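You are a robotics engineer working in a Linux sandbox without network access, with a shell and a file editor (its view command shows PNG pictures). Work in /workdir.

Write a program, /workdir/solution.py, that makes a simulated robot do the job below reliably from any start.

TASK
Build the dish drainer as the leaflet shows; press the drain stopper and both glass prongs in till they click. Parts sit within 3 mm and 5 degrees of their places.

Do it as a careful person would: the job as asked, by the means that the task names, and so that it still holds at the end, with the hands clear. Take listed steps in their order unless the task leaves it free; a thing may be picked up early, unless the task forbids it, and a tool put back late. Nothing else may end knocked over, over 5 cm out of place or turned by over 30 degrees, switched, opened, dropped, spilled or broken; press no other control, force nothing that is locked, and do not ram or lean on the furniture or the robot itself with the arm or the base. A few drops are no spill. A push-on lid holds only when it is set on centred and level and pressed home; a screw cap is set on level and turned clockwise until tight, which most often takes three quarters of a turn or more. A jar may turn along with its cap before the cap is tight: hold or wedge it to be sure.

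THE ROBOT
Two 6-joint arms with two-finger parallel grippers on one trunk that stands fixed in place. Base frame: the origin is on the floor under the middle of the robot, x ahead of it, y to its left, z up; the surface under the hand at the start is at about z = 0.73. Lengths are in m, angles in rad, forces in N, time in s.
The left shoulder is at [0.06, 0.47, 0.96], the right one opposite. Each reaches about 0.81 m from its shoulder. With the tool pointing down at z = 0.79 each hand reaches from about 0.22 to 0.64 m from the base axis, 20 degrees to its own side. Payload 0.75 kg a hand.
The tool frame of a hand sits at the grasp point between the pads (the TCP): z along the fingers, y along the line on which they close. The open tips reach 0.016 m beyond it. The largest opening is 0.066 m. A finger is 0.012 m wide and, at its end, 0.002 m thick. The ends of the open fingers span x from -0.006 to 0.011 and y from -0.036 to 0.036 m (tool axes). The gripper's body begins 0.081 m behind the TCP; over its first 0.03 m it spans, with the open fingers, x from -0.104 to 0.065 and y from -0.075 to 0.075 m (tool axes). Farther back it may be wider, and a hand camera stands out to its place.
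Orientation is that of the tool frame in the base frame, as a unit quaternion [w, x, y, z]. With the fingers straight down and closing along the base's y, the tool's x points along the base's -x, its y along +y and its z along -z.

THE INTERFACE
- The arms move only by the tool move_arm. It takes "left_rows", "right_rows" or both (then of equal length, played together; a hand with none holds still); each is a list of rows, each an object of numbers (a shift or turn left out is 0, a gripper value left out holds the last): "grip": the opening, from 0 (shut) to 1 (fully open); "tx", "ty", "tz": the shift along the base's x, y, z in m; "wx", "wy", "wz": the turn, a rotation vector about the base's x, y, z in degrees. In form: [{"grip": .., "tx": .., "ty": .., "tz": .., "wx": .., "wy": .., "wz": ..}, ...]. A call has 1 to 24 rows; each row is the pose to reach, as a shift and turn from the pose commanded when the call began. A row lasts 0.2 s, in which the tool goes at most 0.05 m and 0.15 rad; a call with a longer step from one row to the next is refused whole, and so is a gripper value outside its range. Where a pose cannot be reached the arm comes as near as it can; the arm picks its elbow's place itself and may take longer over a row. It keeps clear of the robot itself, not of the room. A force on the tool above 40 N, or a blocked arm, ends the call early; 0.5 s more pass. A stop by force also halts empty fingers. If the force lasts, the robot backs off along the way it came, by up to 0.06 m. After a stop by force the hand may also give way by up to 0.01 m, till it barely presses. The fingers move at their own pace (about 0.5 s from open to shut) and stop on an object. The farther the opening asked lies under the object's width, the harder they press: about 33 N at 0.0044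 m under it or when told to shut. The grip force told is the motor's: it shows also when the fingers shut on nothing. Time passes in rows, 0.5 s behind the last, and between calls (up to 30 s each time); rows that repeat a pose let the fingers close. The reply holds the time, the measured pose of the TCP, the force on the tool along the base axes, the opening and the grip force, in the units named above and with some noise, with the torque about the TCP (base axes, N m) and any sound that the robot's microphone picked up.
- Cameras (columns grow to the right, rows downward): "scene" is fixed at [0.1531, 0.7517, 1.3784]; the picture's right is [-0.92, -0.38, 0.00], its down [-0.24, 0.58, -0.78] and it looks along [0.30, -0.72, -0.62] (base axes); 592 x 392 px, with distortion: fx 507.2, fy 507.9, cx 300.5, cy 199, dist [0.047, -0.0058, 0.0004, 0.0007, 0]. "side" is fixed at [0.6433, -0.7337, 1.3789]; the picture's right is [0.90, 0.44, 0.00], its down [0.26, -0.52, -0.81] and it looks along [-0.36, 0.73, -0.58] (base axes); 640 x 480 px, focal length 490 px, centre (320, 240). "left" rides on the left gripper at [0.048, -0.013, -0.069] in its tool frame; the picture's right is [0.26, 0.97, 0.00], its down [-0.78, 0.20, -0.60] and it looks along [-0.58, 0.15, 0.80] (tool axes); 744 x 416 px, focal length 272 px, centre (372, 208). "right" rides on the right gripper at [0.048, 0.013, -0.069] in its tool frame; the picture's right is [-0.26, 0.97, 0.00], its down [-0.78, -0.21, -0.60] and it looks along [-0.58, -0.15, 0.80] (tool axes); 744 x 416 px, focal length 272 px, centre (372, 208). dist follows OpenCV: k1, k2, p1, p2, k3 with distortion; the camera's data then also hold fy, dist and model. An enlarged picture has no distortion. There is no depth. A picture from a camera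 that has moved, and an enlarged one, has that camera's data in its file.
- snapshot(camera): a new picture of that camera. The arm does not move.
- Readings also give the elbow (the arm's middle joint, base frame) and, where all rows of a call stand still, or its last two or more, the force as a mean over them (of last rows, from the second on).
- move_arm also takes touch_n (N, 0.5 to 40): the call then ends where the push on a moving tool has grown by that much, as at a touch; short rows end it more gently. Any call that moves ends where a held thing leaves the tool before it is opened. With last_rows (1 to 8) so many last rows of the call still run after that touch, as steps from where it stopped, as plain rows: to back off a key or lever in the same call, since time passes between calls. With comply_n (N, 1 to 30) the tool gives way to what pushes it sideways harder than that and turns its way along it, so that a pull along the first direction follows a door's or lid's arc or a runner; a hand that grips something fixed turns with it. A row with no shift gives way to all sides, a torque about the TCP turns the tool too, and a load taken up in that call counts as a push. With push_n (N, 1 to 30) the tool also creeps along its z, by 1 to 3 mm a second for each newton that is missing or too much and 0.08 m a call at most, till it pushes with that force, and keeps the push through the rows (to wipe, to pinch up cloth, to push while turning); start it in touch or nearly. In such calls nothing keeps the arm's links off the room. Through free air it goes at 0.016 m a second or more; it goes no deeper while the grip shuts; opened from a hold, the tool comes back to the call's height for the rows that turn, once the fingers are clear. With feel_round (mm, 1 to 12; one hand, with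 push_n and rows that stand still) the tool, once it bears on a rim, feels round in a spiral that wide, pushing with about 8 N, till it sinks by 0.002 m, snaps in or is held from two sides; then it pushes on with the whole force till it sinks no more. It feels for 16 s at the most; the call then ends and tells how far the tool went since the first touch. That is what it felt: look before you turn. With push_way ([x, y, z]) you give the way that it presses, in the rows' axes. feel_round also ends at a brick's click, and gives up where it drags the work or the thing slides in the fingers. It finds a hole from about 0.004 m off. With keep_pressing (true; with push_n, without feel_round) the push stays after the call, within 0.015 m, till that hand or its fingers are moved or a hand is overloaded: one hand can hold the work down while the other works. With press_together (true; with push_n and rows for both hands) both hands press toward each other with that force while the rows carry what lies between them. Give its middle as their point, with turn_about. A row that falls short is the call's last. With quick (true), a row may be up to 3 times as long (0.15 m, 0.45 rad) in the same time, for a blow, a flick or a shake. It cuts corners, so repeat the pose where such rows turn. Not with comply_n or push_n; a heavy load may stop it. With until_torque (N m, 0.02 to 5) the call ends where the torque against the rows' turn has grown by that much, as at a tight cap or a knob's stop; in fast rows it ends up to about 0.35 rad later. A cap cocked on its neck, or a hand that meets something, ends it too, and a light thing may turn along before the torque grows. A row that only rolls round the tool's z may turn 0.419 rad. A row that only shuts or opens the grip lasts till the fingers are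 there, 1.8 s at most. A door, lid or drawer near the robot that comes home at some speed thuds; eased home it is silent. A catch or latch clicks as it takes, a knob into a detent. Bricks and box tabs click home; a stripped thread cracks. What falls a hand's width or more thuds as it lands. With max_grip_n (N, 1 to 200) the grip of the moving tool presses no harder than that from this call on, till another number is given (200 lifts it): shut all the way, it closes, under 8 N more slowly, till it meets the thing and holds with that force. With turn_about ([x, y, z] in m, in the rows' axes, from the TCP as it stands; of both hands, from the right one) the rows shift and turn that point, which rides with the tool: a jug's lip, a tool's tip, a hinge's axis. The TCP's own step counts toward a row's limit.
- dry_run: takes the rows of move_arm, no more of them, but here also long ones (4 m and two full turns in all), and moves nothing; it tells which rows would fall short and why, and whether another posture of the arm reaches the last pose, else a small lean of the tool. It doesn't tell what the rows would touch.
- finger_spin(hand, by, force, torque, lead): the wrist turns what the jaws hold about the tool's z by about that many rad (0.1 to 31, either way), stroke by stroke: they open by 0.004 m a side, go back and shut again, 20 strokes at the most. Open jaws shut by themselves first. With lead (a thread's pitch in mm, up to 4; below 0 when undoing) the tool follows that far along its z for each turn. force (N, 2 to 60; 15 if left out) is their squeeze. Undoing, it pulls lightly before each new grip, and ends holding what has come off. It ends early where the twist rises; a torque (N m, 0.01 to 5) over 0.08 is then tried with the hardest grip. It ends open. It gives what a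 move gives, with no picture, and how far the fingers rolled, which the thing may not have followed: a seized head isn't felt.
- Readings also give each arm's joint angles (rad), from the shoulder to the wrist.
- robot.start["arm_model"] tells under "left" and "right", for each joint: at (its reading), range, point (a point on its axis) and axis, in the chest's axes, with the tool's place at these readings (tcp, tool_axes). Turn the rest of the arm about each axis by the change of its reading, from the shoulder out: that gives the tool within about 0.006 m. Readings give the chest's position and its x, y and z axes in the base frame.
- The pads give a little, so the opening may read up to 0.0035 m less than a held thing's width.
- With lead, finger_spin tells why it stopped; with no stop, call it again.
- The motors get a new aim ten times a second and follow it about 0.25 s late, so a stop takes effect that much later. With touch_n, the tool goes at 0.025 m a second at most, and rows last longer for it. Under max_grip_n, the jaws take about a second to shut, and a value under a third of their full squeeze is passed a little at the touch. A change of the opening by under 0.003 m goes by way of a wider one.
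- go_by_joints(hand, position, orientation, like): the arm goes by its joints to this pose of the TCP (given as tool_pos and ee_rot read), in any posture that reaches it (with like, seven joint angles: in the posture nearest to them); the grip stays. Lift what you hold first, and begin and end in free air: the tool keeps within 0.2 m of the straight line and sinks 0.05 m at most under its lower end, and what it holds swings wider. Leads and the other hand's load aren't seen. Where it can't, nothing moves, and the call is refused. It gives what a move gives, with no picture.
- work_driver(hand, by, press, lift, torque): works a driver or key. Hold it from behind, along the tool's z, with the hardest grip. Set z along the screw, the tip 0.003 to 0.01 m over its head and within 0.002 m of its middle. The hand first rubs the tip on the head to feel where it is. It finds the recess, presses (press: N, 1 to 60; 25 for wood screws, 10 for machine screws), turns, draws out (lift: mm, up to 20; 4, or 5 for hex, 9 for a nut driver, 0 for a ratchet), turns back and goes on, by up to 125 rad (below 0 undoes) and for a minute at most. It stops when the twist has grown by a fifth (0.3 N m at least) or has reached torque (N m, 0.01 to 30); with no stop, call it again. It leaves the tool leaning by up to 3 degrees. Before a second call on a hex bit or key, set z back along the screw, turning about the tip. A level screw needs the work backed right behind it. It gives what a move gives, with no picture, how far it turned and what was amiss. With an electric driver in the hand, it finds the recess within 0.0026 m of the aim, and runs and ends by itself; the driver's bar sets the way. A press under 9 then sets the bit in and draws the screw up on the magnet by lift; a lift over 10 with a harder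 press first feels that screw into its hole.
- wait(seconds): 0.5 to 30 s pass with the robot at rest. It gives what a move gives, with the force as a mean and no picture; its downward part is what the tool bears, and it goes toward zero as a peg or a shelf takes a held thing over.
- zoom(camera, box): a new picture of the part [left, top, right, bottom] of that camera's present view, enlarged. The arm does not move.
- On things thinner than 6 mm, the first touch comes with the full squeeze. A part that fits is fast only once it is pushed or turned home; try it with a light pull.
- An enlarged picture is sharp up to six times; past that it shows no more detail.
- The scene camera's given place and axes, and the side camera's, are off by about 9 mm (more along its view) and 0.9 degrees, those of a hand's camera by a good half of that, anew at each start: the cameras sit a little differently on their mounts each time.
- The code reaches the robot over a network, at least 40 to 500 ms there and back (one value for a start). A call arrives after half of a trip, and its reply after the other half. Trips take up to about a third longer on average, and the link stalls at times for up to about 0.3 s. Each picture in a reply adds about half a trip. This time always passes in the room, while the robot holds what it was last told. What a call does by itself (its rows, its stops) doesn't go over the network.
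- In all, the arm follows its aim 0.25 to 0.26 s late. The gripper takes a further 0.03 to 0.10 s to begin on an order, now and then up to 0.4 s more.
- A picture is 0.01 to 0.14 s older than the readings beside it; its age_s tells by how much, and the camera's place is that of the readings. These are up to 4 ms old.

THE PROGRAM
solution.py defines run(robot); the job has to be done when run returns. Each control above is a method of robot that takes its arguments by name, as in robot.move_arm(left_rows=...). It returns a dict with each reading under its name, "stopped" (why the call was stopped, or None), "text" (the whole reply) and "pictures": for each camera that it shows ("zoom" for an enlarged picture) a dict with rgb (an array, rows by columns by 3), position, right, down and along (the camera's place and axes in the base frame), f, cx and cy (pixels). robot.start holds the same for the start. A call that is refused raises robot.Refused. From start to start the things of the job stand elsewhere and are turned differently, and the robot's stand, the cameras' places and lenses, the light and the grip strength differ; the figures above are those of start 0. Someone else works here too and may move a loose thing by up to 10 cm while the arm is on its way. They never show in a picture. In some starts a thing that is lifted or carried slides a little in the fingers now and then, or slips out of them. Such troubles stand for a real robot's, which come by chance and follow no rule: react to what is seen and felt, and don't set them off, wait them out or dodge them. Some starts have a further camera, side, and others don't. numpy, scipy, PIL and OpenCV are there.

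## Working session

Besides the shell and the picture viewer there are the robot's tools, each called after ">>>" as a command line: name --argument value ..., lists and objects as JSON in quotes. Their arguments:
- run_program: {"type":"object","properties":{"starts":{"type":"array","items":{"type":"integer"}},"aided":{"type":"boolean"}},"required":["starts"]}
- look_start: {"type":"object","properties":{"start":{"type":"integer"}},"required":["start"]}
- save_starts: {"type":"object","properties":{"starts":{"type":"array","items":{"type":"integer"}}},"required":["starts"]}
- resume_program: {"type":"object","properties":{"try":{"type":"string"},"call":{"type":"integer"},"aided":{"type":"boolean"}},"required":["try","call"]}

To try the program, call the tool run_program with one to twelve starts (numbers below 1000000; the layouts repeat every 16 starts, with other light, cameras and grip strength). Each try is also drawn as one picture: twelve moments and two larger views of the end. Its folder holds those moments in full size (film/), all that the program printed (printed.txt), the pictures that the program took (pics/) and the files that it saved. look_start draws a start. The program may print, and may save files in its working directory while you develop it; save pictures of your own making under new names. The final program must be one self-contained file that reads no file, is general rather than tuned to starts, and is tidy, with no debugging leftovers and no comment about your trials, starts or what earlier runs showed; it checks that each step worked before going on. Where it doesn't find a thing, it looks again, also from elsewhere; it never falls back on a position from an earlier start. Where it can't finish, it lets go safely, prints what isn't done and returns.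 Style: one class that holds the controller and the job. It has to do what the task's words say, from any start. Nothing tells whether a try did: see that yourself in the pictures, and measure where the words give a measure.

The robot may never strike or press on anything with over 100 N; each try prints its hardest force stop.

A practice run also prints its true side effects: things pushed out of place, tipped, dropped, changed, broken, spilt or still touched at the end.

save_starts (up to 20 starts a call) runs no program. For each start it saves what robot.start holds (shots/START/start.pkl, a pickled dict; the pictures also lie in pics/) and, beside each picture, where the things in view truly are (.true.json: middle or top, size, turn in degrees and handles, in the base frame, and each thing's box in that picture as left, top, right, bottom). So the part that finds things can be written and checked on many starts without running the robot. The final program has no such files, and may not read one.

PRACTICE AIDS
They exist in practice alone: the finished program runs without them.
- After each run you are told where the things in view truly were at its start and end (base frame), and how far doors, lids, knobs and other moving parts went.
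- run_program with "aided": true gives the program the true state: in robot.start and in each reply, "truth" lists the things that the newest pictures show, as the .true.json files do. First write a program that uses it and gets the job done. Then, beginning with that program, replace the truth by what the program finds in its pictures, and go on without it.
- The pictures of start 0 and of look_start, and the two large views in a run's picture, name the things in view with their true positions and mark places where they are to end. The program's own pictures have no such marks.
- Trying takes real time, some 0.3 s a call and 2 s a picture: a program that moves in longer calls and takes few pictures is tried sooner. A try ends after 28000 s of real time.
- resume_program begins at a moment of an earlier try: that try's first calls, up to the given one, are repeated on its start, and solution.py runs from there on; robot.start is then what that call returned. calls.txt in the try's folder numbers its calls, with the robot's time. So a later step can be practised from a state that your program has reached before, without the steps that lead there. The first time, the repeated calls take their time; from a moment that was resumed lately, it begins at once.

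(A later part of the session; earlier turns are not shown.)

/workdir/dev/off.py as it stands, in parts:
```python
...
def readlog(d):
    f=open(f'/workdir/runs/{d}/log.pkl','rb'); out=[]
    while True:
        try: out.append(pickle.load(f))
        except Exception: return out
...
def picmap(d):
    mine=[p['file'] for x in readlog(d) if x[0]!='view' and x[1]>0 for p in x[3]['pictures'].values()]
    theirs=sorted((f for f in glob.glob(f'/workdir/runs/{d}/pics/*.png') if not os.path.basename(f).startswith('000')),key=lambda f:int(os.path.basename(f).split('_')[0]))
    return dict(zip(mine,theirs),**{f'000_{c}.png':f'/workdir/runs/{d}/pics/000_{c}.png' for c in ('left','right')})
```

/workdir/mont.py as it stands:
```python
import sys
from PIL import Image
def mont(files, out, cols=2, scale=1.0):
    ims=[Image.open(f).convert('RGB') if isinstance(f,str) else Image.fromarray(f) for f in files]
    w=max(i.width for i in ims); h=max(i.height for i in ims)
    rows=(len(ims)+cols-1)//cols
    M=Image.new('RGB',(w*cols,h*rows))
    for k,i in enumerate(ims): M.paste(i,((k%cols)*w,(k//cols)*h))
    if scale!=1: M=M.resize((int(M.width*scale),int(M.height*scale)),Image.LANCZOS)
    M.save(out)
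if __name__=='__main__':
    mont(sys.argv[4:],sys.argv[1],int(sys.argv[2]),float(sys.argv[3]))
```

```bash
cd /workdir; cat dev/wrap.py dev/replay.py dev/ed.py dev/lg.sh dev/sm.sh dev/t18.py dev/ov.py dev/off.py; ls runs | tail -30
```

```text
# ================= development wrapper =================
import pickle as _pk, time as _tm, traceback as _tb
class _Robot:
    def __init__(s, r):
        s.r, s.start, s.Refused, s.n, s.t, s.truth = r, r.start, r.Refused, 0, 0, r.start.get('truth')
        s.f = open('log.pkl', 'wb'); s.txt = open('log.txt', 'w'); s.t0 = _tm.time(); s.keep('start', {}, r.start)
    def keep(s, name, k, r):
        for cam, p in r['pictures'].items(): p['file'] = '%03d_%s.png' % (s.n, cam)
        s.dump((name, s.n, k, dict(r, pictures={c: {a: b for a, b in p.items() if a != 'rgb'} for c, p in r['pictures'].items()})))
    def dump(s, x): _pk.dump(x, s.f); s.f.flush()
    def say(s, *a): print('%d %.0fs' % (s.n, s.t), *a, file=s.txt, flush=True)
    def __getattr__(s, name):
        def call(**k):
            r = getattr(s.r, name)(**k); s.n += 1; s.t = r.get('time_s', s.t); s.keep(name, k, r)
            if r['pictures']: s.truth = r.get('truth')
            if r['stopped'] or r.get('heard') or any('reach' in x for x in r): s.say('  !!', r['stopped'], r.get('heard'), [(x, v) for x, v in r.items() if 'reach' in x])
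            return r
        return call
def _f(v, k=1e3, d=1): return '[' + ' '.join('%.*f' % (d, x * k) for x in np.ravel(v)) + ']'
def _g(g): return _f(g[:3]) + _f(g[3:], 1 / DEG)
class _Dev(DrainerBuilder):
    plan = None
    def new_view(s, arm, picture, blur=1.0):
        v = super().new_view(arm, picture, blur); v.file = picture['file']; return v
    def fit(s, view, thing, *a, **k):
        r = super().fit(view, thing, *a, **k)
        if r[1]: s.fits = getattr(s, 'fits', [])[-40:] + ['%s%s:%.2f/%d' % (thing.kind[:2], view.file[-6], *r)]
        return r
    def keep_views(s, views):
        for v in views:
            W = inverse(s.pose(v.camera, v))
            s.robot.dump(('view', s.robot.n, v.file, dict(f=v.f, centre=v.centre, size=v.size, W=W, arm=v.arm.name,
                things=[(t.kind, W @ s.pose(t, v), t.parent.kind) for t in s.located()], fingers=[(a.opening, W @ s.pose(a, v)) for a in s.arms])))
    def find(s, thing, views, *a, **k):
        s.fits = []; r = super().find(thing, views, *a, **k); s.keep_views(views)
        s.robot.say('find', thing.kind, r, *((_f(s.pose(thing)[:3, 3], 1, 3), '%.0f' % (yaw_of(s.pose(thing)) / DEG)) if r else s.fits[:12])); return r
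    def confirm(s, thing, views, *a, **k):
        s.fits = []; root = s.root(thing); T = s.pose(root)
        try: super().confirm(thing, views, *a, **k)
        finally:
            s.keep_views(views); s.robot.say('  confirm', thing.kind, bool(root.parent), _g(gap(T, s.pose(root))), *s.fits[:14]); s.fits = []
    def measure_held(s, arm, views):
        s.fits = []; H = s.in_hand(arm)
        try: super().measure_held(arm, views)
        finally:
            s.keep_views(views); s.robot.say('  held', s.state() if s.plan else '', *s.fits, 'inhand', _g(gap(H, s.in_hand(arm))), s.true_state(arm.held)); s.fits = []
    def state(s):
        return _g(gap(s.seat_pose(s.plan.seat) @ s.plan.spin, s.pose(s.plan.part)))
    def true_state(s, part):
        tr = s.robot.truth or []; name = dict(rail='drainer rail', hoop='plate hoop', cup='cutlery cup', divider='cup divider', prong='glass prong', stopper='drain stopper')[part.kind]
        B = [t for t in tr if t['name'] == 'drainer base']; c = s.box(part)[0][:3, 3]; P = [t for t in tr if t['name'] == name and norm(c - t['centre']) < 0.025]
        if not P: return ''
        P = min(P, key=lambda t: norm(c - t['centre']))
        return 'err ' + _f(c - P['centre'] - ((s.pose(s.base) @ [.001, 0, .012, 1])[:3] - B[0]['centre'] if B else 0)) + ' tilt %.1f/%s' % (np.arccos(min(1, s.pose(part)[2, 2])) / DEG, P['tilt'])
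    def steer(s, arm, goal, *a, **k):
        super().steer(arm, goal, *a, **k)
        s.robot.say('    steer', s.state() if arm.held and s.plan else _g(gap(goal, s.pose(arm))), 'push', k.get('push'), 'F', _f(arm.force, 1, 0))
    def watch(s, arm, points, *a, **k):
        r = super().watch(arm, points, *a, **k); s.robot.say('  watch', arm.name, r, 'cam-target', _f(s.pose(arm.camera)[:3, 3] - points.mean(0), d=0)); return r
    def set_grip(s, arm, opening):
        super().set_grip(arm, opening); s.robot.say('  grip %.4f' % opening, arm.opening)
    def desc(s, g):
        T = g.tool @ frame(PAD); return '%s %s%d/%d' % (g.part.kind, g.arm.name[0].upper(), round(np.arccos(-T[2, 2]) / DEG), round(1e3 * norm(T[:2, 3])))
    def pick(s, grip, seat):
        s.robot.say('PICK', s.desc(grip), 'real %.0f' % (_tm.time() - s.robot.t0)); super().pick(grip, seat)
    def change_hands(s, grip, meeting):
        s.robot.say('PASS', s.desc(grip)); super().change_hands(grip, meeting)
    def place(s, plan):
        s.plan = plan; s.robot.say('PLACE', plan.part.kind, plan.arm.name, _f(plan.seat.rel[:3, 3], d=0))
        try: return super().place(plan)
        finally: s.plan = None
    def sink(s, plan):
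        r = super().sink(plan)
        if not r: s.robot.say('STUCK', s.state())
        return r
    def sits(s, part, seat, views):
        s.fits = []; r = super().sits(part, seat, views); s.keep_views(views)
        s.robot.say('END', part.kind, r, *s.fits, *((_f(s.offset(part, seat)), s.true_state(part)) if part.parent else ())); return r
    def advance(s):
        try: super().advance()
        except RuntimeError as e: s.robot.say('FAILED', e); raise
    def slide_base(s, slide):
        T = s.pose(s.base); s.robot.say('SLIDE', slide.arm.name[0].upper(), _f(slide.stops[-1][:2], d=0), 'at', _f(slide.tool[:3, 3]))
        super().slide_base(slide); s.robot.say('END slid', _g(gap(T, s.pose(s.base))))
def run(robot):
    r = _Robot(robot)
    try: _Dev(r).build()
    except Exception: r.say(_tb.format_exc()); print(_tb.format_exc()[-600:])
    r.say('FINISHED real %.0f cpu %.0f' % (_tm.time() - r.t0, _tm.process_time()))
"replay a logged run offline up to a call"
from off import *
from PIL import Image
class Halt(BaseException): pass
class Replay:
    Refused=ValueError
    def __init__(s,d,stop):
        s.d,s.stop,s.n=d,stop,0; s.L=[x for x in readlog(d) if x[0]!='view']; s.start=s.reply(0)
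    def reply(s,n):
        r=s.L[n][3]
        for c,p in r['pictures'].items():
            if p['file'] in picmap(s.d): p['rgb']=np.array(Image.open(picmap(s.d)[p['file']]).convert('RGB'))
        return r
    def __getattr__(s,name):
        def call(**k):
            s.n+=1
            if s.n>s.stop or s.n>=len(s.L): raise Halt
            if s.L[s.n][0]!=name and not {name,s.L[s.n][0]}=={'zoom','snapshot'}: print('MISMATCH',s.n,name,s.L[s.n][0]); raise Halt
            return s.reply(s.n)
        return call
def module(d):
    src=open('/workdir/tmp/sol_%s.py'%d[:3]).read().split('# ================= development')[0]
    m=types.ModuleType('sol'); exec(compile(src,'/workdir/tmp/sol_%s.py'%d[:3],'exec'),m.__dict__); return m
def at_view(d,n,new=None):
    "state right after the picture of call n was taken; returns module, builder, views"
    cache=f'/workdir/tmp/state_{d}_{n}.pkl'; m=module(d)
    if not os.path.exists(cache):
        r=Replay(d,n); b=m.DrainerBuilder(r); views=[]; nv=b.new_view
        def new_view(*a,**k):
            views.append(nv(*a,**k))
            if r.n>=n: raise Halt
            return views[-1]
        b.new_view=new_view
        try: b.build()
        except Halt: pass
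        del b.new_view; b.robot=types.SimpleNamespace(start=r.start)
        pickle.dump((b.__dict__,views[-8:]),open(cache,'wb'))
    state,views=pickle.load(open(cache,'rb')); m=new or m
    b=m.DrainerBuilder.__new__(m.DrainerBuilder); b.__dict__.update(state)
    return m,b,views
import glob
def sub(old, new, count=1):
    hits=[f for f in glob.glob('/workdir/src/*.py')+['/workdir/dev/wrap.py'] if old in open(f).read()]
    assert len(hits)==1, (hits, old[:60])
    s=open(hits[0]).read(); assert count==0 or s.count(old)==count, (s.count(old), old[:60])
    open(hits[0],'w').write(s.replace(old,new))
def method(name, new):
    "replace a method (or function) of the solution"
    import re
    for f in glob.glob('/workdir/src/*.py'):
        s=open(f).read()
        mm=re.search(r'^( *)def %s\(.*?(?=^\1(?:def |# -----)|^\S|\Z)'%name, s, re.S|re.M) if ('    def %s('%name) in s else re.search(r'^()def %s\(.*?\n(?=\S|\Z)'%name, s, re.S|re.M)
        if mm:
            tail='' if not new.strip() else '\n\n' if mm.group(1) else '\n\n\n'
            open(f,'w').write(s[:mm.start()]+new.strip('\n')+tail+s[mm.end():]); return
    raise KeyError(name)
#!/bin/sh
# lg.sh run from to [nosteer]
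awk -v a=$2 -v b=$3 '$1>=a && $1<=b' /workdir/runs/$1/log.txt | grep -v "confirm base True" | grep -v "${4:-zzzz}" | sed 's/ e \[.*F/ F/; s/; the commanded pose.*//; s/ real [0-9]*//; s/^\([0-9]*\) [0-9]*s */\1 /' | cut -c1-${W:-170}
#!/bin/sh
# sm.sh run start...
r=$1; shift
for s in "$@"; do echo "== $s: $(grep -E "PICK|FAILED|SLIDE|STUCK|FINISHED|PASS|STRAIGHT|Error|!! [^N]|reach" /workdir/runs/${r}_start$s/log.txt | sed 's/^\([0-9]*\) [0-9]*s */\1 /; s/ real [0-9]*$//; s/PICK \(.\)[a-z]* /\1/; s/ at \[.*//; s/\(STUCK [^]]*\]\).*/\1/' | cut -c1-60 | tr '\n' '|')"; done
from off import *
np.set_printoptions(precision=1,suppress=True,linewidth=220)
A=[];R=[]
for d in sorted(os.path.basename(p) for p in glob.glob('/workdir/runs/'+sys.argv[1]+'_*')):
    L=[x for x in readlog(d) if x[0] in('snapshot','zoom')]; last=None; hist=[]
    for x in L:
        tr=x[3]['truth']; B=[t for t in tr if t['name']=='drainer base']; ra=[t for t in tr if t['name']=='drainer rail' and t['centre'][2]==.749]
        if not B or len(ra)<2: continue
        a,b=(np.array(t['centre']) for t in ra)
        if abs(np.linalg.norm(a-b)-.11)>.003: continue
        y=np.radians(B[0]['yaw']); u=np.array([np.cos(y),np.sin(y),0]); c=(a+b)/2; r=(c-B[0]['centre'])@u*1e3+46
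        H=[((t['centre']-c)@u*1e3,t['tilt']) for t in tr if t['name']=='plate hoop' and t['centre'][2]==.789 and np.linalg.norm((t['centre']-c)[:2])<.08]
        H=sorted(H); H=[((h+16)%32-16,t) for h,t in H]; s=''.join(str(int(t)) for h,t in H)
        if not hist or hist[-1]!=s: hist.append(s)
        if len(H)==5: last=(r,H)
    if last: print(d,'rails %.1f'%last[0],np.array(last[1])[:,0],' '.join(hist)[:200]); A+=last[1]; R.append(last[0])
A=np.array(A)
for t in range(6): print(t,(A[:,1]==t).sum(),np.abs(A[A[:,1]==t,0]).mean().round(2) if (A[:,1]==t).any() else '',end=' | ')
print(np.mean(R),np.std(R))
"ov.py run cols scale n n n (negative n: no marks)"
from off import *
from PIL import Image
m=load(); meshes=m.all_meshes(); d=sys.argv[1]; V=saved_views(d); ims=[]; sc=float(sys.argv[3])
for n in map(int,sys.argv[4:]):
    name=min(picmap(d),key=lambda k:abs(int(k.split('_')[0])-abs(n))); f=picmap(d)[name]; s=sc*744/Image.open(f).width
    ims.append(overlay(m,d,name,V[name],meshes,s,n>0) if name in V else cv2.resize(np.array(Image.open(f).convert('RGB')),None,fx=s,fy=s))
mont(ims,'/workdir/tmp/a.png',int(sys.argv[2]))
"offline helpers"
import sys, glob, json, pickle, time, types
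sys.path.insert(0, '/workdir')
import numpy as np, cv2
from mont import mont
def load():
    src = '\n\n'.join(open(f).read() for f in sorted(glob.glob('/workdir/src/*.py')))
    m = types.ModuleType('sol'); open('/workdir/tmp/cat.py','w').write(src)
    exec(compile(src, '/workdir/tmp/cat.py', 'exec'), m.__dict__); return m
def truths(S):
    out = {}
    for f in glob.glob(f'/workdir/shots/{S%16}/pics/*.true.json'):
        for t in json.load(open(f))['things']: out[(t['name'], tuple(t['centre']))] = t
    return list(out.values())
NAME = {'base':'drainer base','rail':'drainer rail','hoop':'plate hoop','cup':'cutlery cup','divider':'cup divider','prong':'glass prong','stopper':'drain stopper'}
def draw(m, b, view, things=None, scale=1):
    im = np.clip(view.image,0,255).astype(np.uint8)
    im = cv2.resize(im, None, fx=scale, fy=scale, interpolation=cv2.INTER_CUBIC)
    for t in things or b.located() + [view.fingers]:
        M = m.inverse(b.pose(view.camera, view)) @ b.pose(t, view)
        p = m.contour(view, t.mesh, M, *b.scene(view))
        if p is None: continue
        for (u, v), e in zip(p.uv, p.either):
            x, y = int(round((u+.5)*scale-.5)), int(round((v+.5)*scale-.5))
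            im[y, x] = (0,255,255) if e else (255,0,0)
    return im
def readlog(d):
    f=open(f'/workdir/runs/{d}/log.pkl','rb'); out=[]
    while True:
        try: out.append(pickle.load(f))
        except Exception: return out
def saved_views(d):
    return {x[2]:x[3] for x in readlog(d) if x[0]=='view'}
def as_view(m, d, name, v, meshes):
    from PIL import Image
    view=types.SimpleNamespace(image=np.array(Image.open(picmap(d)[name]).convert('RGB')).astype('f4'),f=v['f'],centre=v['centre'],size=v['size'])
    scene=[(meshes[k],M) for k,M,_ in v['things']]+[(m.finger_mesh(o),M) for o,M in v['fingers']]
    return view,scene
def overlay(m, d, name, v, meshes, scale=1, marks=True):
    view,scene=as_view(m,d,name,v,meshes)
    im=view.image*min(2.5,200/np.percentile(view.image,95))
    im=cv2.resize(np.clip(im,0,255).astype(np.uint8),None,fx=scale,fy=scale,interpolation=cv2.INTER_CUBIC if scale>1 else cv2.INTER_AREA)
    for model,M in scene if marks else []:
        p=m.contour(view,model,M,scene,v['W'][:3,2])
        if p is None: continue
        for (u,w),e in zip(p.uv,p.either): im[int(round((w+.5)*scale-.5)),int(round((u+.5)*scale-.5))]=(0,255,255) if e else (255,0,0)
    cv2.putText(im,name,(3,12),0,.45,(255,255,0)); return im
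import os, functools
@functools.lru_cache(None)
def picmap(d):
    mine=[p['file'] for x in readlog(d) if x[0]!='view' and x[1]>0 for p in x[3]['pictures'].values()]
    theirs=sorted((f for f in glob.glob(f'/workdir/runs/{d}/pics/*.png') if not os.path.basename(f).startswith('000')),key=lambda f:int(os.path.basename(f).split('_')[0]))
    return dict(zip(mine,theirs),**{f'000_{c}.png':f'/workdir/runs/{d}/pics/000_{c}.png' for c in ('left','right')})
011_start4
011_start8
012_start8
013_start8
014_start0
014_start1
014_start3
014_start5
014_start6
014_start7
015_start10
015_start11
015_start12
015_start13
015_start14
015_start15
015_start2
015_start3
015_start4
015_start6
015_start9
016_start15
017_start15
018_start0
018_start1
018_start9
019_start11
019_start14
019_start15
019_start6
```

View /workdir/start0/pics/000_side.png

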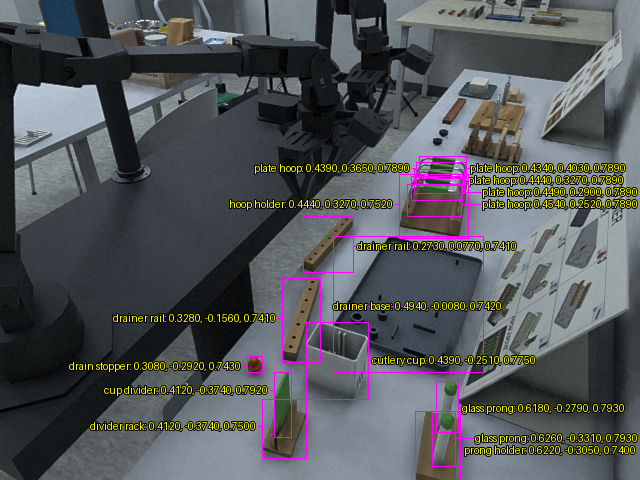

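```bash
cd /workdir/dev; python3 t18.py '019'; grep -n "PLACE hoop\|END hoop" ../runs/019_start6/log.txt | cut -c1-200; grep -B4 "END hoop" ../runs/019_start1[45]/log.txt ../runs/019_start6/log.txt -h | grep -E "steer|END" | cut -c1-150
```

```text
019_start14 rails -1.0 [0. 3. 0. 0. 0.]  1 01 001 3000 04000
019_start15 rails -1.0 [-3.  -3.  -3.  -2.   0.1]  2 32 443 4432 44320 44420 44430
019_start6 rails -0.5 [ 0.5  0.5 -0.5  0.5 -2.5]  0 00 000 0001 00002
0 9 0.23 | 1 0  | 2 1 2.5 | 3 1 1.98 | 4 4 3.0 | 5 0  | -0.8470559544341706 0.24598045298137386
118:155 195s PLACE hoop left [-110 0 8]
161:203 240s END hoop True hoo:0.65/290 hof:0.79/162 [1.5 -0.3] err [-1.0 1.8 -0.3] tilt 0.6/0
169:214 253s PLACE hoop left [-78 0 8]
197:246 284s END hoop True hoo:0.65/265 hof:0.82/163 [1.3 -0.1] err [-0.4 1.6 -0.1] tilt 1.1/0
205:257 297s PLACE hoop left [-46 0 8]
230:286 327s END hoop True hoo:0.59/270 hof:0.80/171 [2.1 0.5] err [-0.5 1.5 0.4] tilt 0.9/0
238:297 340s PLACE hoop left [-14 0 8]
265:328 371s END hoop True hoo:0.62/272 hof:0.79/167 [0.6 0.3] err [-0.3 0.7 0.3] tilt 0.8/1
273:339 383s PLACE hoop left [18 0 8]
297:367 411s END hoop True hoo:0.65/263 hof:0.76/168 [1.3 -0.2] err [-0.2 1.0 -0.2] tilt 2.0/2
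218 342s     steer [0.9 -0.8 -0.5][0.7 -0.2 -0.3] push 0.0 F [2 -14 6]
219 344s     steer [1.2 -0.8 -0.6][0.7 -0.4 -0.4] push 0.0 F [-2 2 5]
224 349s END hoop True hoo:0.69/290 hof:0.79/138 [0.7 -0.1] err [-0.6 0.7 -0.2] tilt 1.5/1
294 449s     steer [-0.6 -0.4 -0.6][0.2 -0.1 -0.2] push 0.0 F [3 2 7]
295 450s     steer [-0.6 -0.5 -0.7][0.2 -0.1 -0.2] push 0.0 F [2 1 7]
300 455s END hoop True hoo:0.74/185 hoh:0.75/161 [0.5 -0.3] err [0.8 -0.5 -0.3] tilt 0.2/0
355 537s     steer [-0.3 -0.7 0.3][-0.0 -0.1 -0.1] push 0.0 F [4 3 7]
356 538s     steer [-0.4 -0.7 -0.0][-0.0 -0.1 -0.1] push 0.0 F [1 1 6]
361 543s END hoop True hoo:0.76/197 hoh:0.76/165 [1.0 -0.1] err [0.9 0.0 -0.1] tilt 0.4/0
413 622s     steer [0.2 -1.0 0.5][-0.3 -0.0 0.0] push 0.0 F [2 2 6]
414 623s     steer [0.7 -1.0 -0.1][-0.2 -0.1 -0.1] push 0.0 F [3 2 10]
419 628s END hoop True hoo:0.78/181 hoh:0.80/163 [2.3 -0.5] err [1.7 -1.0 -0.5] tilt 2.8/3
494 733s     steer [-0.1 -0.8 -1.1][0.0 -0.2 -0.1] push 0.0 F [1 -1 6]
495 734s     steer [-0.0 -0.8 -1.3][0.0 -0.2 -0.1] push 0.0 F [2 -2 6]
500 739s END hoop True hoo:0.74/191 hoh:0.73/165 [3.3 -1.4] err [1.2 -3.4 -1.2] tilt 0.3/0
203 280s     steer [-0.3 1.0 -0.0][0.2 0.1 -0.2] push 0.03125 F [4 -0 7]
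204 282s     steer [-0.3 1.0 -0.2][0.2 0.1 -0.2] push 0.015625 F [8 -4 10]
209 286s END hoop True hoo:0.74/277 hof:0.74/164 [2.0 -0.3] err [-0.4 2.1 -0.2] tilt 1.1/2
244 327s     steer [0.6 0.7 -0.7][-0.1 -0.3 0.0] push 2.0 F [11 -8 15]
245 328s     steer [0.8 0.3 -0.6][-0.2 -0.4 0.1] push 1.0 F [12 -10 12]
250 332s END hoop True hoo:0.79/248 hof:0.74/169 [1.9 -0.1] err [-0.1 0.9 -0.0] tilt 0.1/2
300 384s     steer [-1.6 2.4 0.3][0.1 0.1 -0.1] push 1.0 F [1 -1 6]
301 386s     steer [-0.6 1.1 0.0][-0.1 -0.0 -0.0] push 0.5 F [3 -2 6]
306 390s END hoop True hoo:0.80/243 hof:0.74/168 [1.6 -0.2] err [0.6 0.6 -0.2] tilt 1.3/3
340 429s     steer [0.7 0.4 -0.1][-0.1 0.0 0.1] push 0.0 F [4 -2 6]
341 430s     steer [0.7 0.4 -0.5][-0.1 0.0 -0.0] push 0.0 F [3 -2 6]
346 435s END hoop True hoo:0.79/248 hof:0.78/162 [1.6 -0.0] err [0.7 -0.2 -0.0] tilt 0.3/2
380 476s     steer [-0.6 1.5 1.2][0.2 -0.0 0.2] push 0.0 F [8 -8 4]
381 478s     steer [-0.6 1.3 0.6][0.1 -0.0 0.2] push 0.0 F [4 -5 6]
386 482s END hoop True hoo:0.72/210 hof:0.81/159 [0.7 -0.5] err [0.8 -0.6 -0.5] tilt 0.3/0
197 234s     steer [0.1 0.1 0.1][-0.2 -0.2 0.1] push 0.0 F [3 -5 9]
198 235s     steer [0.3 0.1 -0.1][-0.2 -0.2 0.1] push 0.0 F [6 -7 8]
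203 240s END hoop True hoo:0.65/290 hof:0.79/162 [1.5 -0.3] err [-1.0 1.8 -0.3] tilt 0.6/0
240 279s     steer [0.8 0.3 0.5][-0.6 -0.6 0.1] push 0.0 F [5 -7 8]
241 280s     steer [0.7 0.1 0.5][-0.6 -0.5 -0.1] push 0.0 F [3 -4 8]
246 284s END hoop True hoo:0.65/265 hof:0.82/163 [1.3 -0.1] err [-0.4 1.6 -0.1] tilt 1.1/0
280 321s     steer [0.0 0.8 0.8][0.2 0.2 0.2] push 0.0 F [1 -0 6]
281 322s     steer [1.0 0.4 0.4][0.1 -0.1 0.2] push 0.0 F [7 -9 10]
286 327s END hoop True hoo:0.59/270 hof:0.80/171 [2.1 0.5] err [-0.5 1.5 0.4] tilt 0.9/0
322 365s     steer [2.7 -0.4 0.2][-0.6 -0.7 0.1] push 0.0 F [7 -11 9]
323 366s     steer [2.9 -0.5 0.1][-0.7 -0.7 0.2] push 0.0 F [2 -2 7]
328 371s END hoop True hoo:0.62/272 hof:0.79/167 [0.6 0.3] err [-0.3 0.7 0.3] tilt 0.8/1
361 406s     steer [-0.1 0.3 0.3][-0.2 0.1 0.1] push 0.0 F [-3 8 7]
362 407s     steer [-0.1 0.3 0.3][-0.2 0.1 0.2] push 0.0 F [1 -3 7]
367 411s END hoop True hoo:0.65/263 hof:0.76/168 [1.3 -0.2] err [-0.2 1.0 -0.2] tilt 2.0/2
```

```bash
cd /workdir/runs; for d in 01[1-9]_*; do n=$(grep -c "left the tool" $d/log.txt 2>/dev/null); p=$(grep -c "PICK" $d/log.txt 2>/dev/null); echo -n "$d:$p/$n "; done; echo; grep -h -B6 "left the tool" 01[1-9]_*/log.txt | grep -E "left the tool|grip|confirm" | cut -c1-150; grep -h "grip 0.0240" 019_start15/log.txt | head -3; ls 018_start0 018_start0/pics | head -40; head -30 018_start0/log.txt | cut -c1-150
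```

```text
011_start0:0/0 011_start4:0/0 011_start8:0/0 012_start8:0/0 013_start8:0/0 014_start0:0/0 014_start1:0/0 014_start3:0/0 014_start5:0/0 014_start6:0/0 014_start7:0/0 015_start10:0/0 015_start11:0/2 015_start12:0/0 015_start13:0/0 015_start14:0/0 015_start15:0/0 015_start2:0/0 015_start3:0/0 015_start4:0/0 015_start6:0/2 015_start9:0/0 016_start15:/ 017_start15:/ 018_start0:0/2 018_start1:0/0 018_start9:0/0 019_start11:3/1 019_start14:14/0 019_start15:13/0 019_start6:12/0 
46 70s   confirm rail True [2.0 0.1 -0.3][-0.0 0.0 0.2] raf:0.87/248
48 72s   confirm rail True [-0.3 0.5 -0.2][-0.0 -0.0 0.0] raf:0.86/280
52 78s   grip 0 0.0231
53 81s   !! stopped in row 10 (left hand): the held thing left the tool; the commanded pose is now the measured one None []
53 81s FAILED stopped in row 10 (left hand): the held thing left the tool; the commanded pose is now the measured one
266 318s   confirm hoop True [-0.5 -0.1 0.1][0.0 0.0 -0.1] hof:0.83/181 hof:0.80/164 hof:0.79/165
268 320s   confirm hoop True [-0.2 0.2 -0.0][0.0 -0.0 0.1] hof:0.81/179 hof:0.80/89 hof:0.81/166
272 324s   grip 0 0.0112
273 327s   !! stopped in row 9 (left hand): the held thing left the tool; the commanded pose is now the measured one None []
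273 327s FAILED stopped in row 9 (left hand): the held thing left the tool; the commanded pose is now the measured one
215 436s   grip 0.017 0.017
218 441s   confirm hoop True [1.0 -1.7 0.1][0.0 -0.0 -0.1] hof:0.81/194 hof:0.83/141
220 443s   confirm hoop True [0.7 -0.2 0.3][0.0 0.0 0.1] hof:0.69/309 hof:0.77/163
224 449s   grip 0 0.011
225 452s   !! stopped in row 10 (left hand): the held thing left the tool; the commanded pose is now the measured one None []
225 452s FAILED stopped in row 10 (left hand): the held thing left the tool; the commanded pose is now the measured one
203 329s   !! stopped in row 4 (left hand): the held thing left the tool; the commanded pose is now the measured one thud []
206 284s   grip 0.0240 0.0241
247 330s   grip 0.0240 0.0241
303 388s   grip 0.0240 0.0241
018_start0:
calls.txt
film
film.png
log.pkl
log.txt
pics
printed.txt
solution.py

018_start0/pics:
000_left.json
000_left.png
000_right.json
000_right.png
000_scene.json
000_scene.png
000_side.json
000_side.png
002_left.json
002_left.png
004_right.json
004_right.png
007_left.json
007_left.png
009_right.json
009_right.png
011_left.json
011_left.png
014_right.json
014_right.png
017_right.json
017_right.png
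019_right.json
019_right.png
031_right.json
031_right.png
034_right.json
034_right.png
037_right.json
12 13s find base True [0.494 -0.012 0.731] -90
12 13s find hoop holder True [0.440 0.321 0.730] 97
12 13s find prong holder True [0.620 -0.313 0.730] 99
12 13s find divider rack True [0.407 -0.381 0.730] 100
12 13s find rail True [0.270 0.072 0.730] 87
12 13s find rail True [0.324 -0.162 0.730] 104
12 13s find stopper True [0.305 -0.297 0.730] 23
12 13s find cup True [0.436 -0.257 0.730] 92
14 22s   confirm stopper True [1.8 1.6 0.1][-0.0 0.0 -0.8] sth:0.61/210
16 25s   confirm stopper True [0.5 1.1 0.8][-0.0 0.0 0.7] sth:0.62/217
18 28s     steer [-0.1 -0.7 0.1][-0.1 0.3 -0.0] push None e [-1 20 5 -4 -5 5] play [-2 20 5 -2 -3 2] F [-2 -0 7]
20 30s   grip 0 0.0126
22 35s   grip 0.0186 0.0186
25 42s   confirm cup False [0.0 0.0 0.0][0.0 0.0 0.0] cuh:0.09/309
27 47s   watch right True cam-target [-73 4 396]
29 50s   watch right True cam-target [21 -135 303]
30 50s find cup True [0.475 -0.306 0.731] 92
30 50s FAILED the cup is not where it was
32 53s   confirm divider True [-0.9 1.7 -0.1][0.0 -0.0 0.1] dih:0.63/156 dih:0.78/124
34 55s   confirm divider True [0.5 0.3 -0.1][0.0 -0.0 -0.2] dih:0.59/158 dih:0.80/141
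36 58s     steer [-0.9 0.1 0.0][0.1 -0.0 -0.1] push None e [-2 21 3 1 -2 2] play [-2 20 5 2 -3 2] F [2 2 6]
38 61s   grip 0 0.0027
40 65s   grip 0.0087 0.0096
43 70s   confirm prong True [-0.3 3.5 -0.1][-0.0 0.0 -0.4] prh:0.75/178 prh:0.68/202 prh:0.74/201
45 72s   confirm prong True [0.5 0.2 -0.0][-0.0 0.0 0.1] prh:0.72/169 prh:0.67/242 prh:0.74/242
47 76s     steer [0.3 -0.5 0.5][0.2 0.0 0.1] push None e [-1 20 -5 -4 -3 4] play [-2 20 -5 -2 -3 2] F [-19 -4 3]
49 78s   grip 0 0.0145
51 81s   grip 0.0205 0.0205
54 85s   confirm prong True [1.7 -0.4 0.0][0.0 0.0 0.3] prh:0.66/243 prh:0.71/187
56 87s   confirm prong True [0.4 0.5 -0.0][-0.0 0.0 0.1] prh:0.64/267 prh:0.66/243
```

```bash
cd /workdir/dev; sed -n '/^def run/,$p' ../tmp/sol_018.py | tail -50; python3 - <<'E'
from off import *
for d in ('018_start0','018_start1','018_start9','015_start6','015_start11'):
    L=[x for x in readlog(d) if x[0] in('snapshot','zoom')]; seen={}
    for x in L:
        for t in x[3].get('truth') or []:
            if t['tilt']>8: seen.setdefault((t['name'],tuple(np.round(t['centre'],2).tolist()),t['tilt']//10*10),[]).append(x[1])
    print(d,len(L),[(k,v[0],v[-1],len(v)) for k,v in seen.items() if len(v)>1])
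E
```

```text
        r = super().fit(view, thing, *a, **k)
        if r[1]: s.fits = getattr(s, 'fits', [])[-40:] + ['%s%s:%.2f/%d' % (thing.kind[:2], view.file[-6], *r)]
        return r
    def keep_views(s, views):
        for v in views:
            W = inverse(s.pose(v.camera, v))
            s.robot.dump(('view', s.robot.n, v.file, dict(f=v.f, centre=v.centre, size=v.size, W=W, arm=v.arm.name,
                things=[(t.kind, W @ s.pose(t, v), t.parent.kind) for t in s.located()], fingers=[(a.opening, W @ s.pose(a, v)) for a in s.arms])))
    def find(s, thing, views, *a, **k):
        s.fits = []; r = super().find(thing, views, *a, **k); s.keep_views(views)
        s.robot.say('find', thing.kind, r, *((_f(s.pose(thing)[:3, 3], 1, 3), '%.0f' % (yaw_of(s.pose(thing)) / DEG)) if r else s.fits[:12])); return r
    def confirm(s, thing, views, *a, **k):
        s.fits = []; root = s.root(thing); T = s.pose(root); r = super().confirm(thing, views, *a, **k); s.keep_views(views)
        s.robot.say('  confirm', thing.kind, r, _g(gap(T, s.pose(root))), *s.fits[:14]); s.fits = []; s.views = views; return r
    def state(s, plan):
        S = s.seat_pose(plan.seat) @ plan.spin
        return _g(gap(S, s.pose(plan.part)))
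    def true_state(s, plan):
        tr = s.robot.truth or []; name = dict(rail='drainer rail', hoop='plate hoop', cup='cutlery cup', divider='cup divider', prong='glass prong', stopper='drain stopper')[plan.part.kind]
        B = [t for t in tr if t['name'] == 'drainer base']; c = s.box(plan.part)[0][:3, 3]; P = [t for t in tr if t['name'] == name and norm(c - t['centre']) < 0.025]
        if not B or not P: return ''
        P = min(P, key=lambda t: norm(c - t['centre']))
        return 'err ' + _f(c - s.box(s.base)[0][:3, 3] - (np.array(P['centre']) - B[0]['centre'])) + ' tilt %s' % P['tilt']
    def inspect(s, plan, *a, **k):
        H = s.in_hand(plan.arm)
        try: return super().inspect(plan, *a, **k)
        finally:
            s.keep_views(s.views)
            if plan.arm.held: s.robot.say('  inspect', s.state(plan), *s.fits, 'inhand', _g(gap(H, s.in_hand(plan.arm))), s.true_state(plan))
    def steer(s, arm, goal, *a, **k):
        super().steer(arm, goal, *a, **k)
        s.robot.say('    steer', s.state(s.plan) if arm.held else _g(gap(goal, s.pose(arm))), 'push', k.get('push'), 'e', _f(arm.command - arm.q, d=0), 'play', _f(arm.play, d=0), 'F', _f(arm.force, 1, 0))
    def watch(s, arm, points, *a, **k):
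        r = super().watch(arm, points, *a, **k); s.robot.say('  watch', arm.name, r, 'cam-target', _f(s.pose(arm.camera)[:3, 3] - points.mean(0), d=0)); return r
    def set_grip(s, arm, opening):
        super().set_grip(arm, opening); s.robot.say('  grip', opening, arm.opening)
    def install(s, plan):
        s.plan = plan; s.robot.say('INSTALL', plan.part.kind, plan.arm.name, _f(plan.seat.rel[:3, 3], d=0), 'cost %.2f' % plan.cost, 'toolz', _f(plan.tool[:3, 2], 1, 2), 'real %.0f' % (_tm.time() - s.robot.t0))
        try: return super().install(plan)
        except RuntimeError as e: s.robot.say('FAILED', e); raise
        finally:
            if plan.part.parent and s.base.parent: s.robot.say('END', s.state(plan), s.true_state(plan))
    def slide_base(s, slide):
        T = s.pose(s.base); s.robot.say('SLIDE', slide.arm.name, _f(slide.stops), _f(slide.tool[:3, 3]))
        super().slide_base(slide); s.robot.say('END slid', _g(gap(T, s.pose(s.base))))
def run(robot):
    r = _Robot(robot)
    try: _Dev(r).build()
    except Exception: r.say(_tb.format_exc()); print(_tb.format_exc()[-600:])
    r.say('FINISHED real %.0f cpu %.0f' % (_tm.time() - r.t0, _tm.process_time()))
018_start0 79 [(('drain stopper', (0.31, -0.3, 0.74), 60), 25, 239, 71), (('drainer rail', (0.4, -0.07, 0.94), 10), 93, 94, 2), (('drainer rail', (0.43, -0.1, 0.76), 20), 101, 239, 48), (('drainer rail', (0.41, 0.05, 0.94), 10), 118, 119, 2), (('plate hoop', (0.37, 0.12, 0.91), 10), 141, 142, 2), (('plate hoop', (0.48, 0.1, 0.75), 80), 148, 165, 8), (('plate hoop', (0.38, 0.1, 0.9), 10), 164, 188, 4), (('plate hoop', (0.48, 0.1, 0.75), 90), 171, 239, 24), (('plate hoop', (0.53, 0.06, 0.75), 90), 171, 239, 24), (('plate hoop', (0.52, 0.04, 0.76), 100), 194, 239, 16), (('plate hoop', (0.38, 0.09, 0.9),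 10), 211, 212, 2), (('plate hoop', (0.53, 0.0, 0.76), 90), 218, 239, 8)]
018_start1 90 [(('drain stopper', (0.33, -0.3, 0.74), 110), 37, 266, 76), (('drainer rail', (0.41, -0.07, 0.95), 10), 109, 110, 2), (('drainer rail', (0.49, -0.05, 0.76), 20), 117, 250, 48), (('drainer rail', (0.42, 0.05, 0.93), 10), 134, 135, 2), (('plate hoop', (0.38, 0.11, 0.92), 10), 157, 158, 2), (('drainer rail', (0.52, 0.08, 0.75), 90), 164, 266, 38), (('plate hoop', (0.59, 0.18, 0.75), 90), 164, 266, 38), (('plate hoop', (0.39, 0.1, 0.91), 10), 180, 204, 4), (('plate hoop', (0.56, 0.12, 0.76), 100), 187, 266, 30), (('plate hoop', (0.6, 0.09, 0.75), 80), 210, 266, 22), (('plate hoop', (0.39, 0.09, 0.91), 10), 226, 250, 4), (('plate hoop', (0.59, 0.03, 0.76), 80), 233, 266, 14), (('drainer rail', (0.49, -0.05, 0.76), 50), 256, 266, 6), (('plate hoop', (0.54, 0.07, 0.77), 90), 256, 266, 6)]
018_start9 80 [(('drain stopper', (0.39, -0.32, 0.74), 110), 26, 237, 72), (('glass prong', (0.56, -0.31, 0.8), 20), 59, 237, 66), (('drainer rail', (0.41, -0.08, 0.95), 10), 98, 99, 2), (('plate hoop', (0.38, 0.11, 0.91), 10), 128, 129, 2), (('plate hoop', (0.41, 0.09, 0.76), 80), 135, 237, 38), (('plate hoop', (0.38, 0.1, 0.9), 10), 151, 152, 2), (('plate hoop', (0.39, 0.1, 0.91), 10), 174, 175, 2), (('plate hoop', (0.39, -0.05, 0.76), 100), 181, 237, 22), (('plate hoop', (0.5, -0.14, 0.76), 90), 181, 237, 22), (('plate hoop', (0.39, 0.09, 0.9), 10), 197, 198, 2), (('plate hoop', (0.52, -0.06, 0.75), 100), 204, 237, 14), (('plate hoop', (0.39, 0.09, 0.91), 10), 220, 221, 2), (('plate hoop', (0.5, 0.0, 0.75), 90), 227, 237, 6)]
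015_start6 74 []
015_start11 18 []
```

```bash
cd /workdir/dev; python3 - <<'E'
from off import *
from PIL import Image
ims=[]
for d,n in (('018_start0',148),('018_start0',101),('018_start9',59),('018_start9',135),('018_start1',37),('018_start1',164)):
    name=min(picmap(d),key=lambda k:abs(int(k.split('_')[0])-n)); im=np.array(Image.open(picmap(d)[name]).convert('RGB')); ims.append(cv2.resize(im,None,fx=.75,fy=.75,interpolation=cv2.INTER_AREA))
mont(ims,'/workdir/tmp/a.png',2)
for d in ('018_start0','018_start1','018_start9'):
    print(d,[int(k.split('_')[0]) for k in picmap(d)])
E
grep -n "def build" -A45 ../tmp/sol_018.py | tail -42
```

```text
018_start0 [2, 4, 6, 8, 10, 12, 14, 16, 25, 28, 30, 32, 34, 43, 45, 54, 56, 65, 67, 69, 71, 73, 75, 77, 79, 87, 88, 90, 91, 93, 94, 101, 103, 112, 113, 115, 116, 118, 119, 125, 127, 135, 136, 138, 139, 141, 142, 148, 150, 158, 159, 161, 162, 164, 165, 171, 173, 181, 182, 184, 185, 187, 188, 194, 196, 205, 206, 208, 209, 211, 212, 218, 220, 229, 231, 233, 235, 237, 239, 0, 0]
018_start1 [2, 4, 6, 8, 10, 12, 14, 16, 18, 20, 22, 24, 26, 28, 37, 39, 48, 50, 59, 61, 70, 72, 81, 83, 85, 87, 89, 91, 93, 95, 103, 104, 106, 107, 109, 110, 117, 119, 128, 129, 131, 132, 134, 135, 141, 143, 151, 152, 154, 155, 157, 158, 164, 166, 174, 175, 177, 178, 180, 181, 187, 189, 197, 198, 200, 201, 203, 204, 210, 212, 220, 221, 223, 224, 226, 227, 233, 235, 243, 244, 246, 247, 249, 250, 256, 258, 260, 262, 264, 266, 0, 0]
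018_start9 [2, 4, 6, 8, 10, 12, 14, 16, 26, 28, 37, 39, 48, 50, 59, 61, 64, 67, 69, 71, 73, 75, 77, 79, 81, 83, 92, 93, 95, 96, 98, 99, 106, 108, 112, 114, 122, 123, 125, 126, 128, 129, 135, 137, 145, 146, 148, 149, 151, 152, 158, 160, 168, 169, 171, 172, 174, 175, 181, 183, 191, 192, 194, 195, 197, 198, 204, 206, 214, 215, 217, 218, 220, 221, 227, 229, 231, 233, 235, 237, 0, 0]
1404-            try:
1405-                self.advance()
1406-            except RuntimeError as trouble:
1407-                print('Trying again:', trouble)
1408-                failures += 1
1409-                for arm in self.arms:
1410-                    if arm.held:
1411-                        self.let_go(arm, arm.opening + 0.012)
1412-                        failures = 9
1413-        for arm in self.arms:
1414-            self.park(arm)
1415-
1416-
1417-def run(robot):
1418-    DrainerBuilder(robot).build()
1419-
1420-
1421-# ================= development wrapper =================
1422-import pickle as _pk, time as _tm, traceback as _tb
1423-class _Robot:
1424-    def __init__(s, r):
1425-        s.r, s.start, s.Refused, s.n, s.t, s.truth = r, r.start, r.Refused, 0, 0, r.start.get('truth')
1426-        s.f = open('log.pkl', 'wb'); s.txt = open('log.txt', 'w'); s.t0 = _tm.time(); s.keep('start', {}, r.start)
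1427-    def keep(s, name, k, r):
1428-        for cam, p in r['pictures'].items(): p['file'] = '%03d_%s.png' % (s.n, cam)
1429-        s.dump((name, s.n, k, dict(r, pictures={c: {a: b for a, b in p.items() if a != 'rgb'} for c, p in r['pictures'].items()})))
1430-    def dump(s, x): _pk.dump(x, s.f); s.f.flush()
1431-    def say(s, *a): print('%d %.0fs' % (s.n, s.t), *a, file=s.txt, flush=True)
1432-    def __getattr__(s, name):
1433-        def call(**k):
1434-            r = getattr(s.r, name)(**k); s.n += 1; s.t = r.get('time_s', s.t); s.keep(name, k, r)
1435-            if r['pictures']: s.truth = r.get('truth')
1436-            if r['stopped'] or r.get('heard') or any('reach' in x for x in r): s.say('  !!', r['stopped'], r.get('heard'), [(x, v) for x, v in r.items() if 'reach' in x])
1437-            return r
1438-        return call
1439-def _f(v, k=1e3, d=1): return '[' + ' '.join('%.*f' % (d, x * k) for x in np.ravel(v)) + ']'
1440-def _g(g): return _f(g[:3]) + _f(g[3:], 1 / DEG)
1441-class _Dev(DrainerBuilder):
1442-    plan = None
1443-    def new_view(s, arm, picture, blur=1.0):
1444-        v = super().new_view(arm, picture, blur); v.file = picture['file']; return v
1445-    def fit(s, view, thing, *a, **k):
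```

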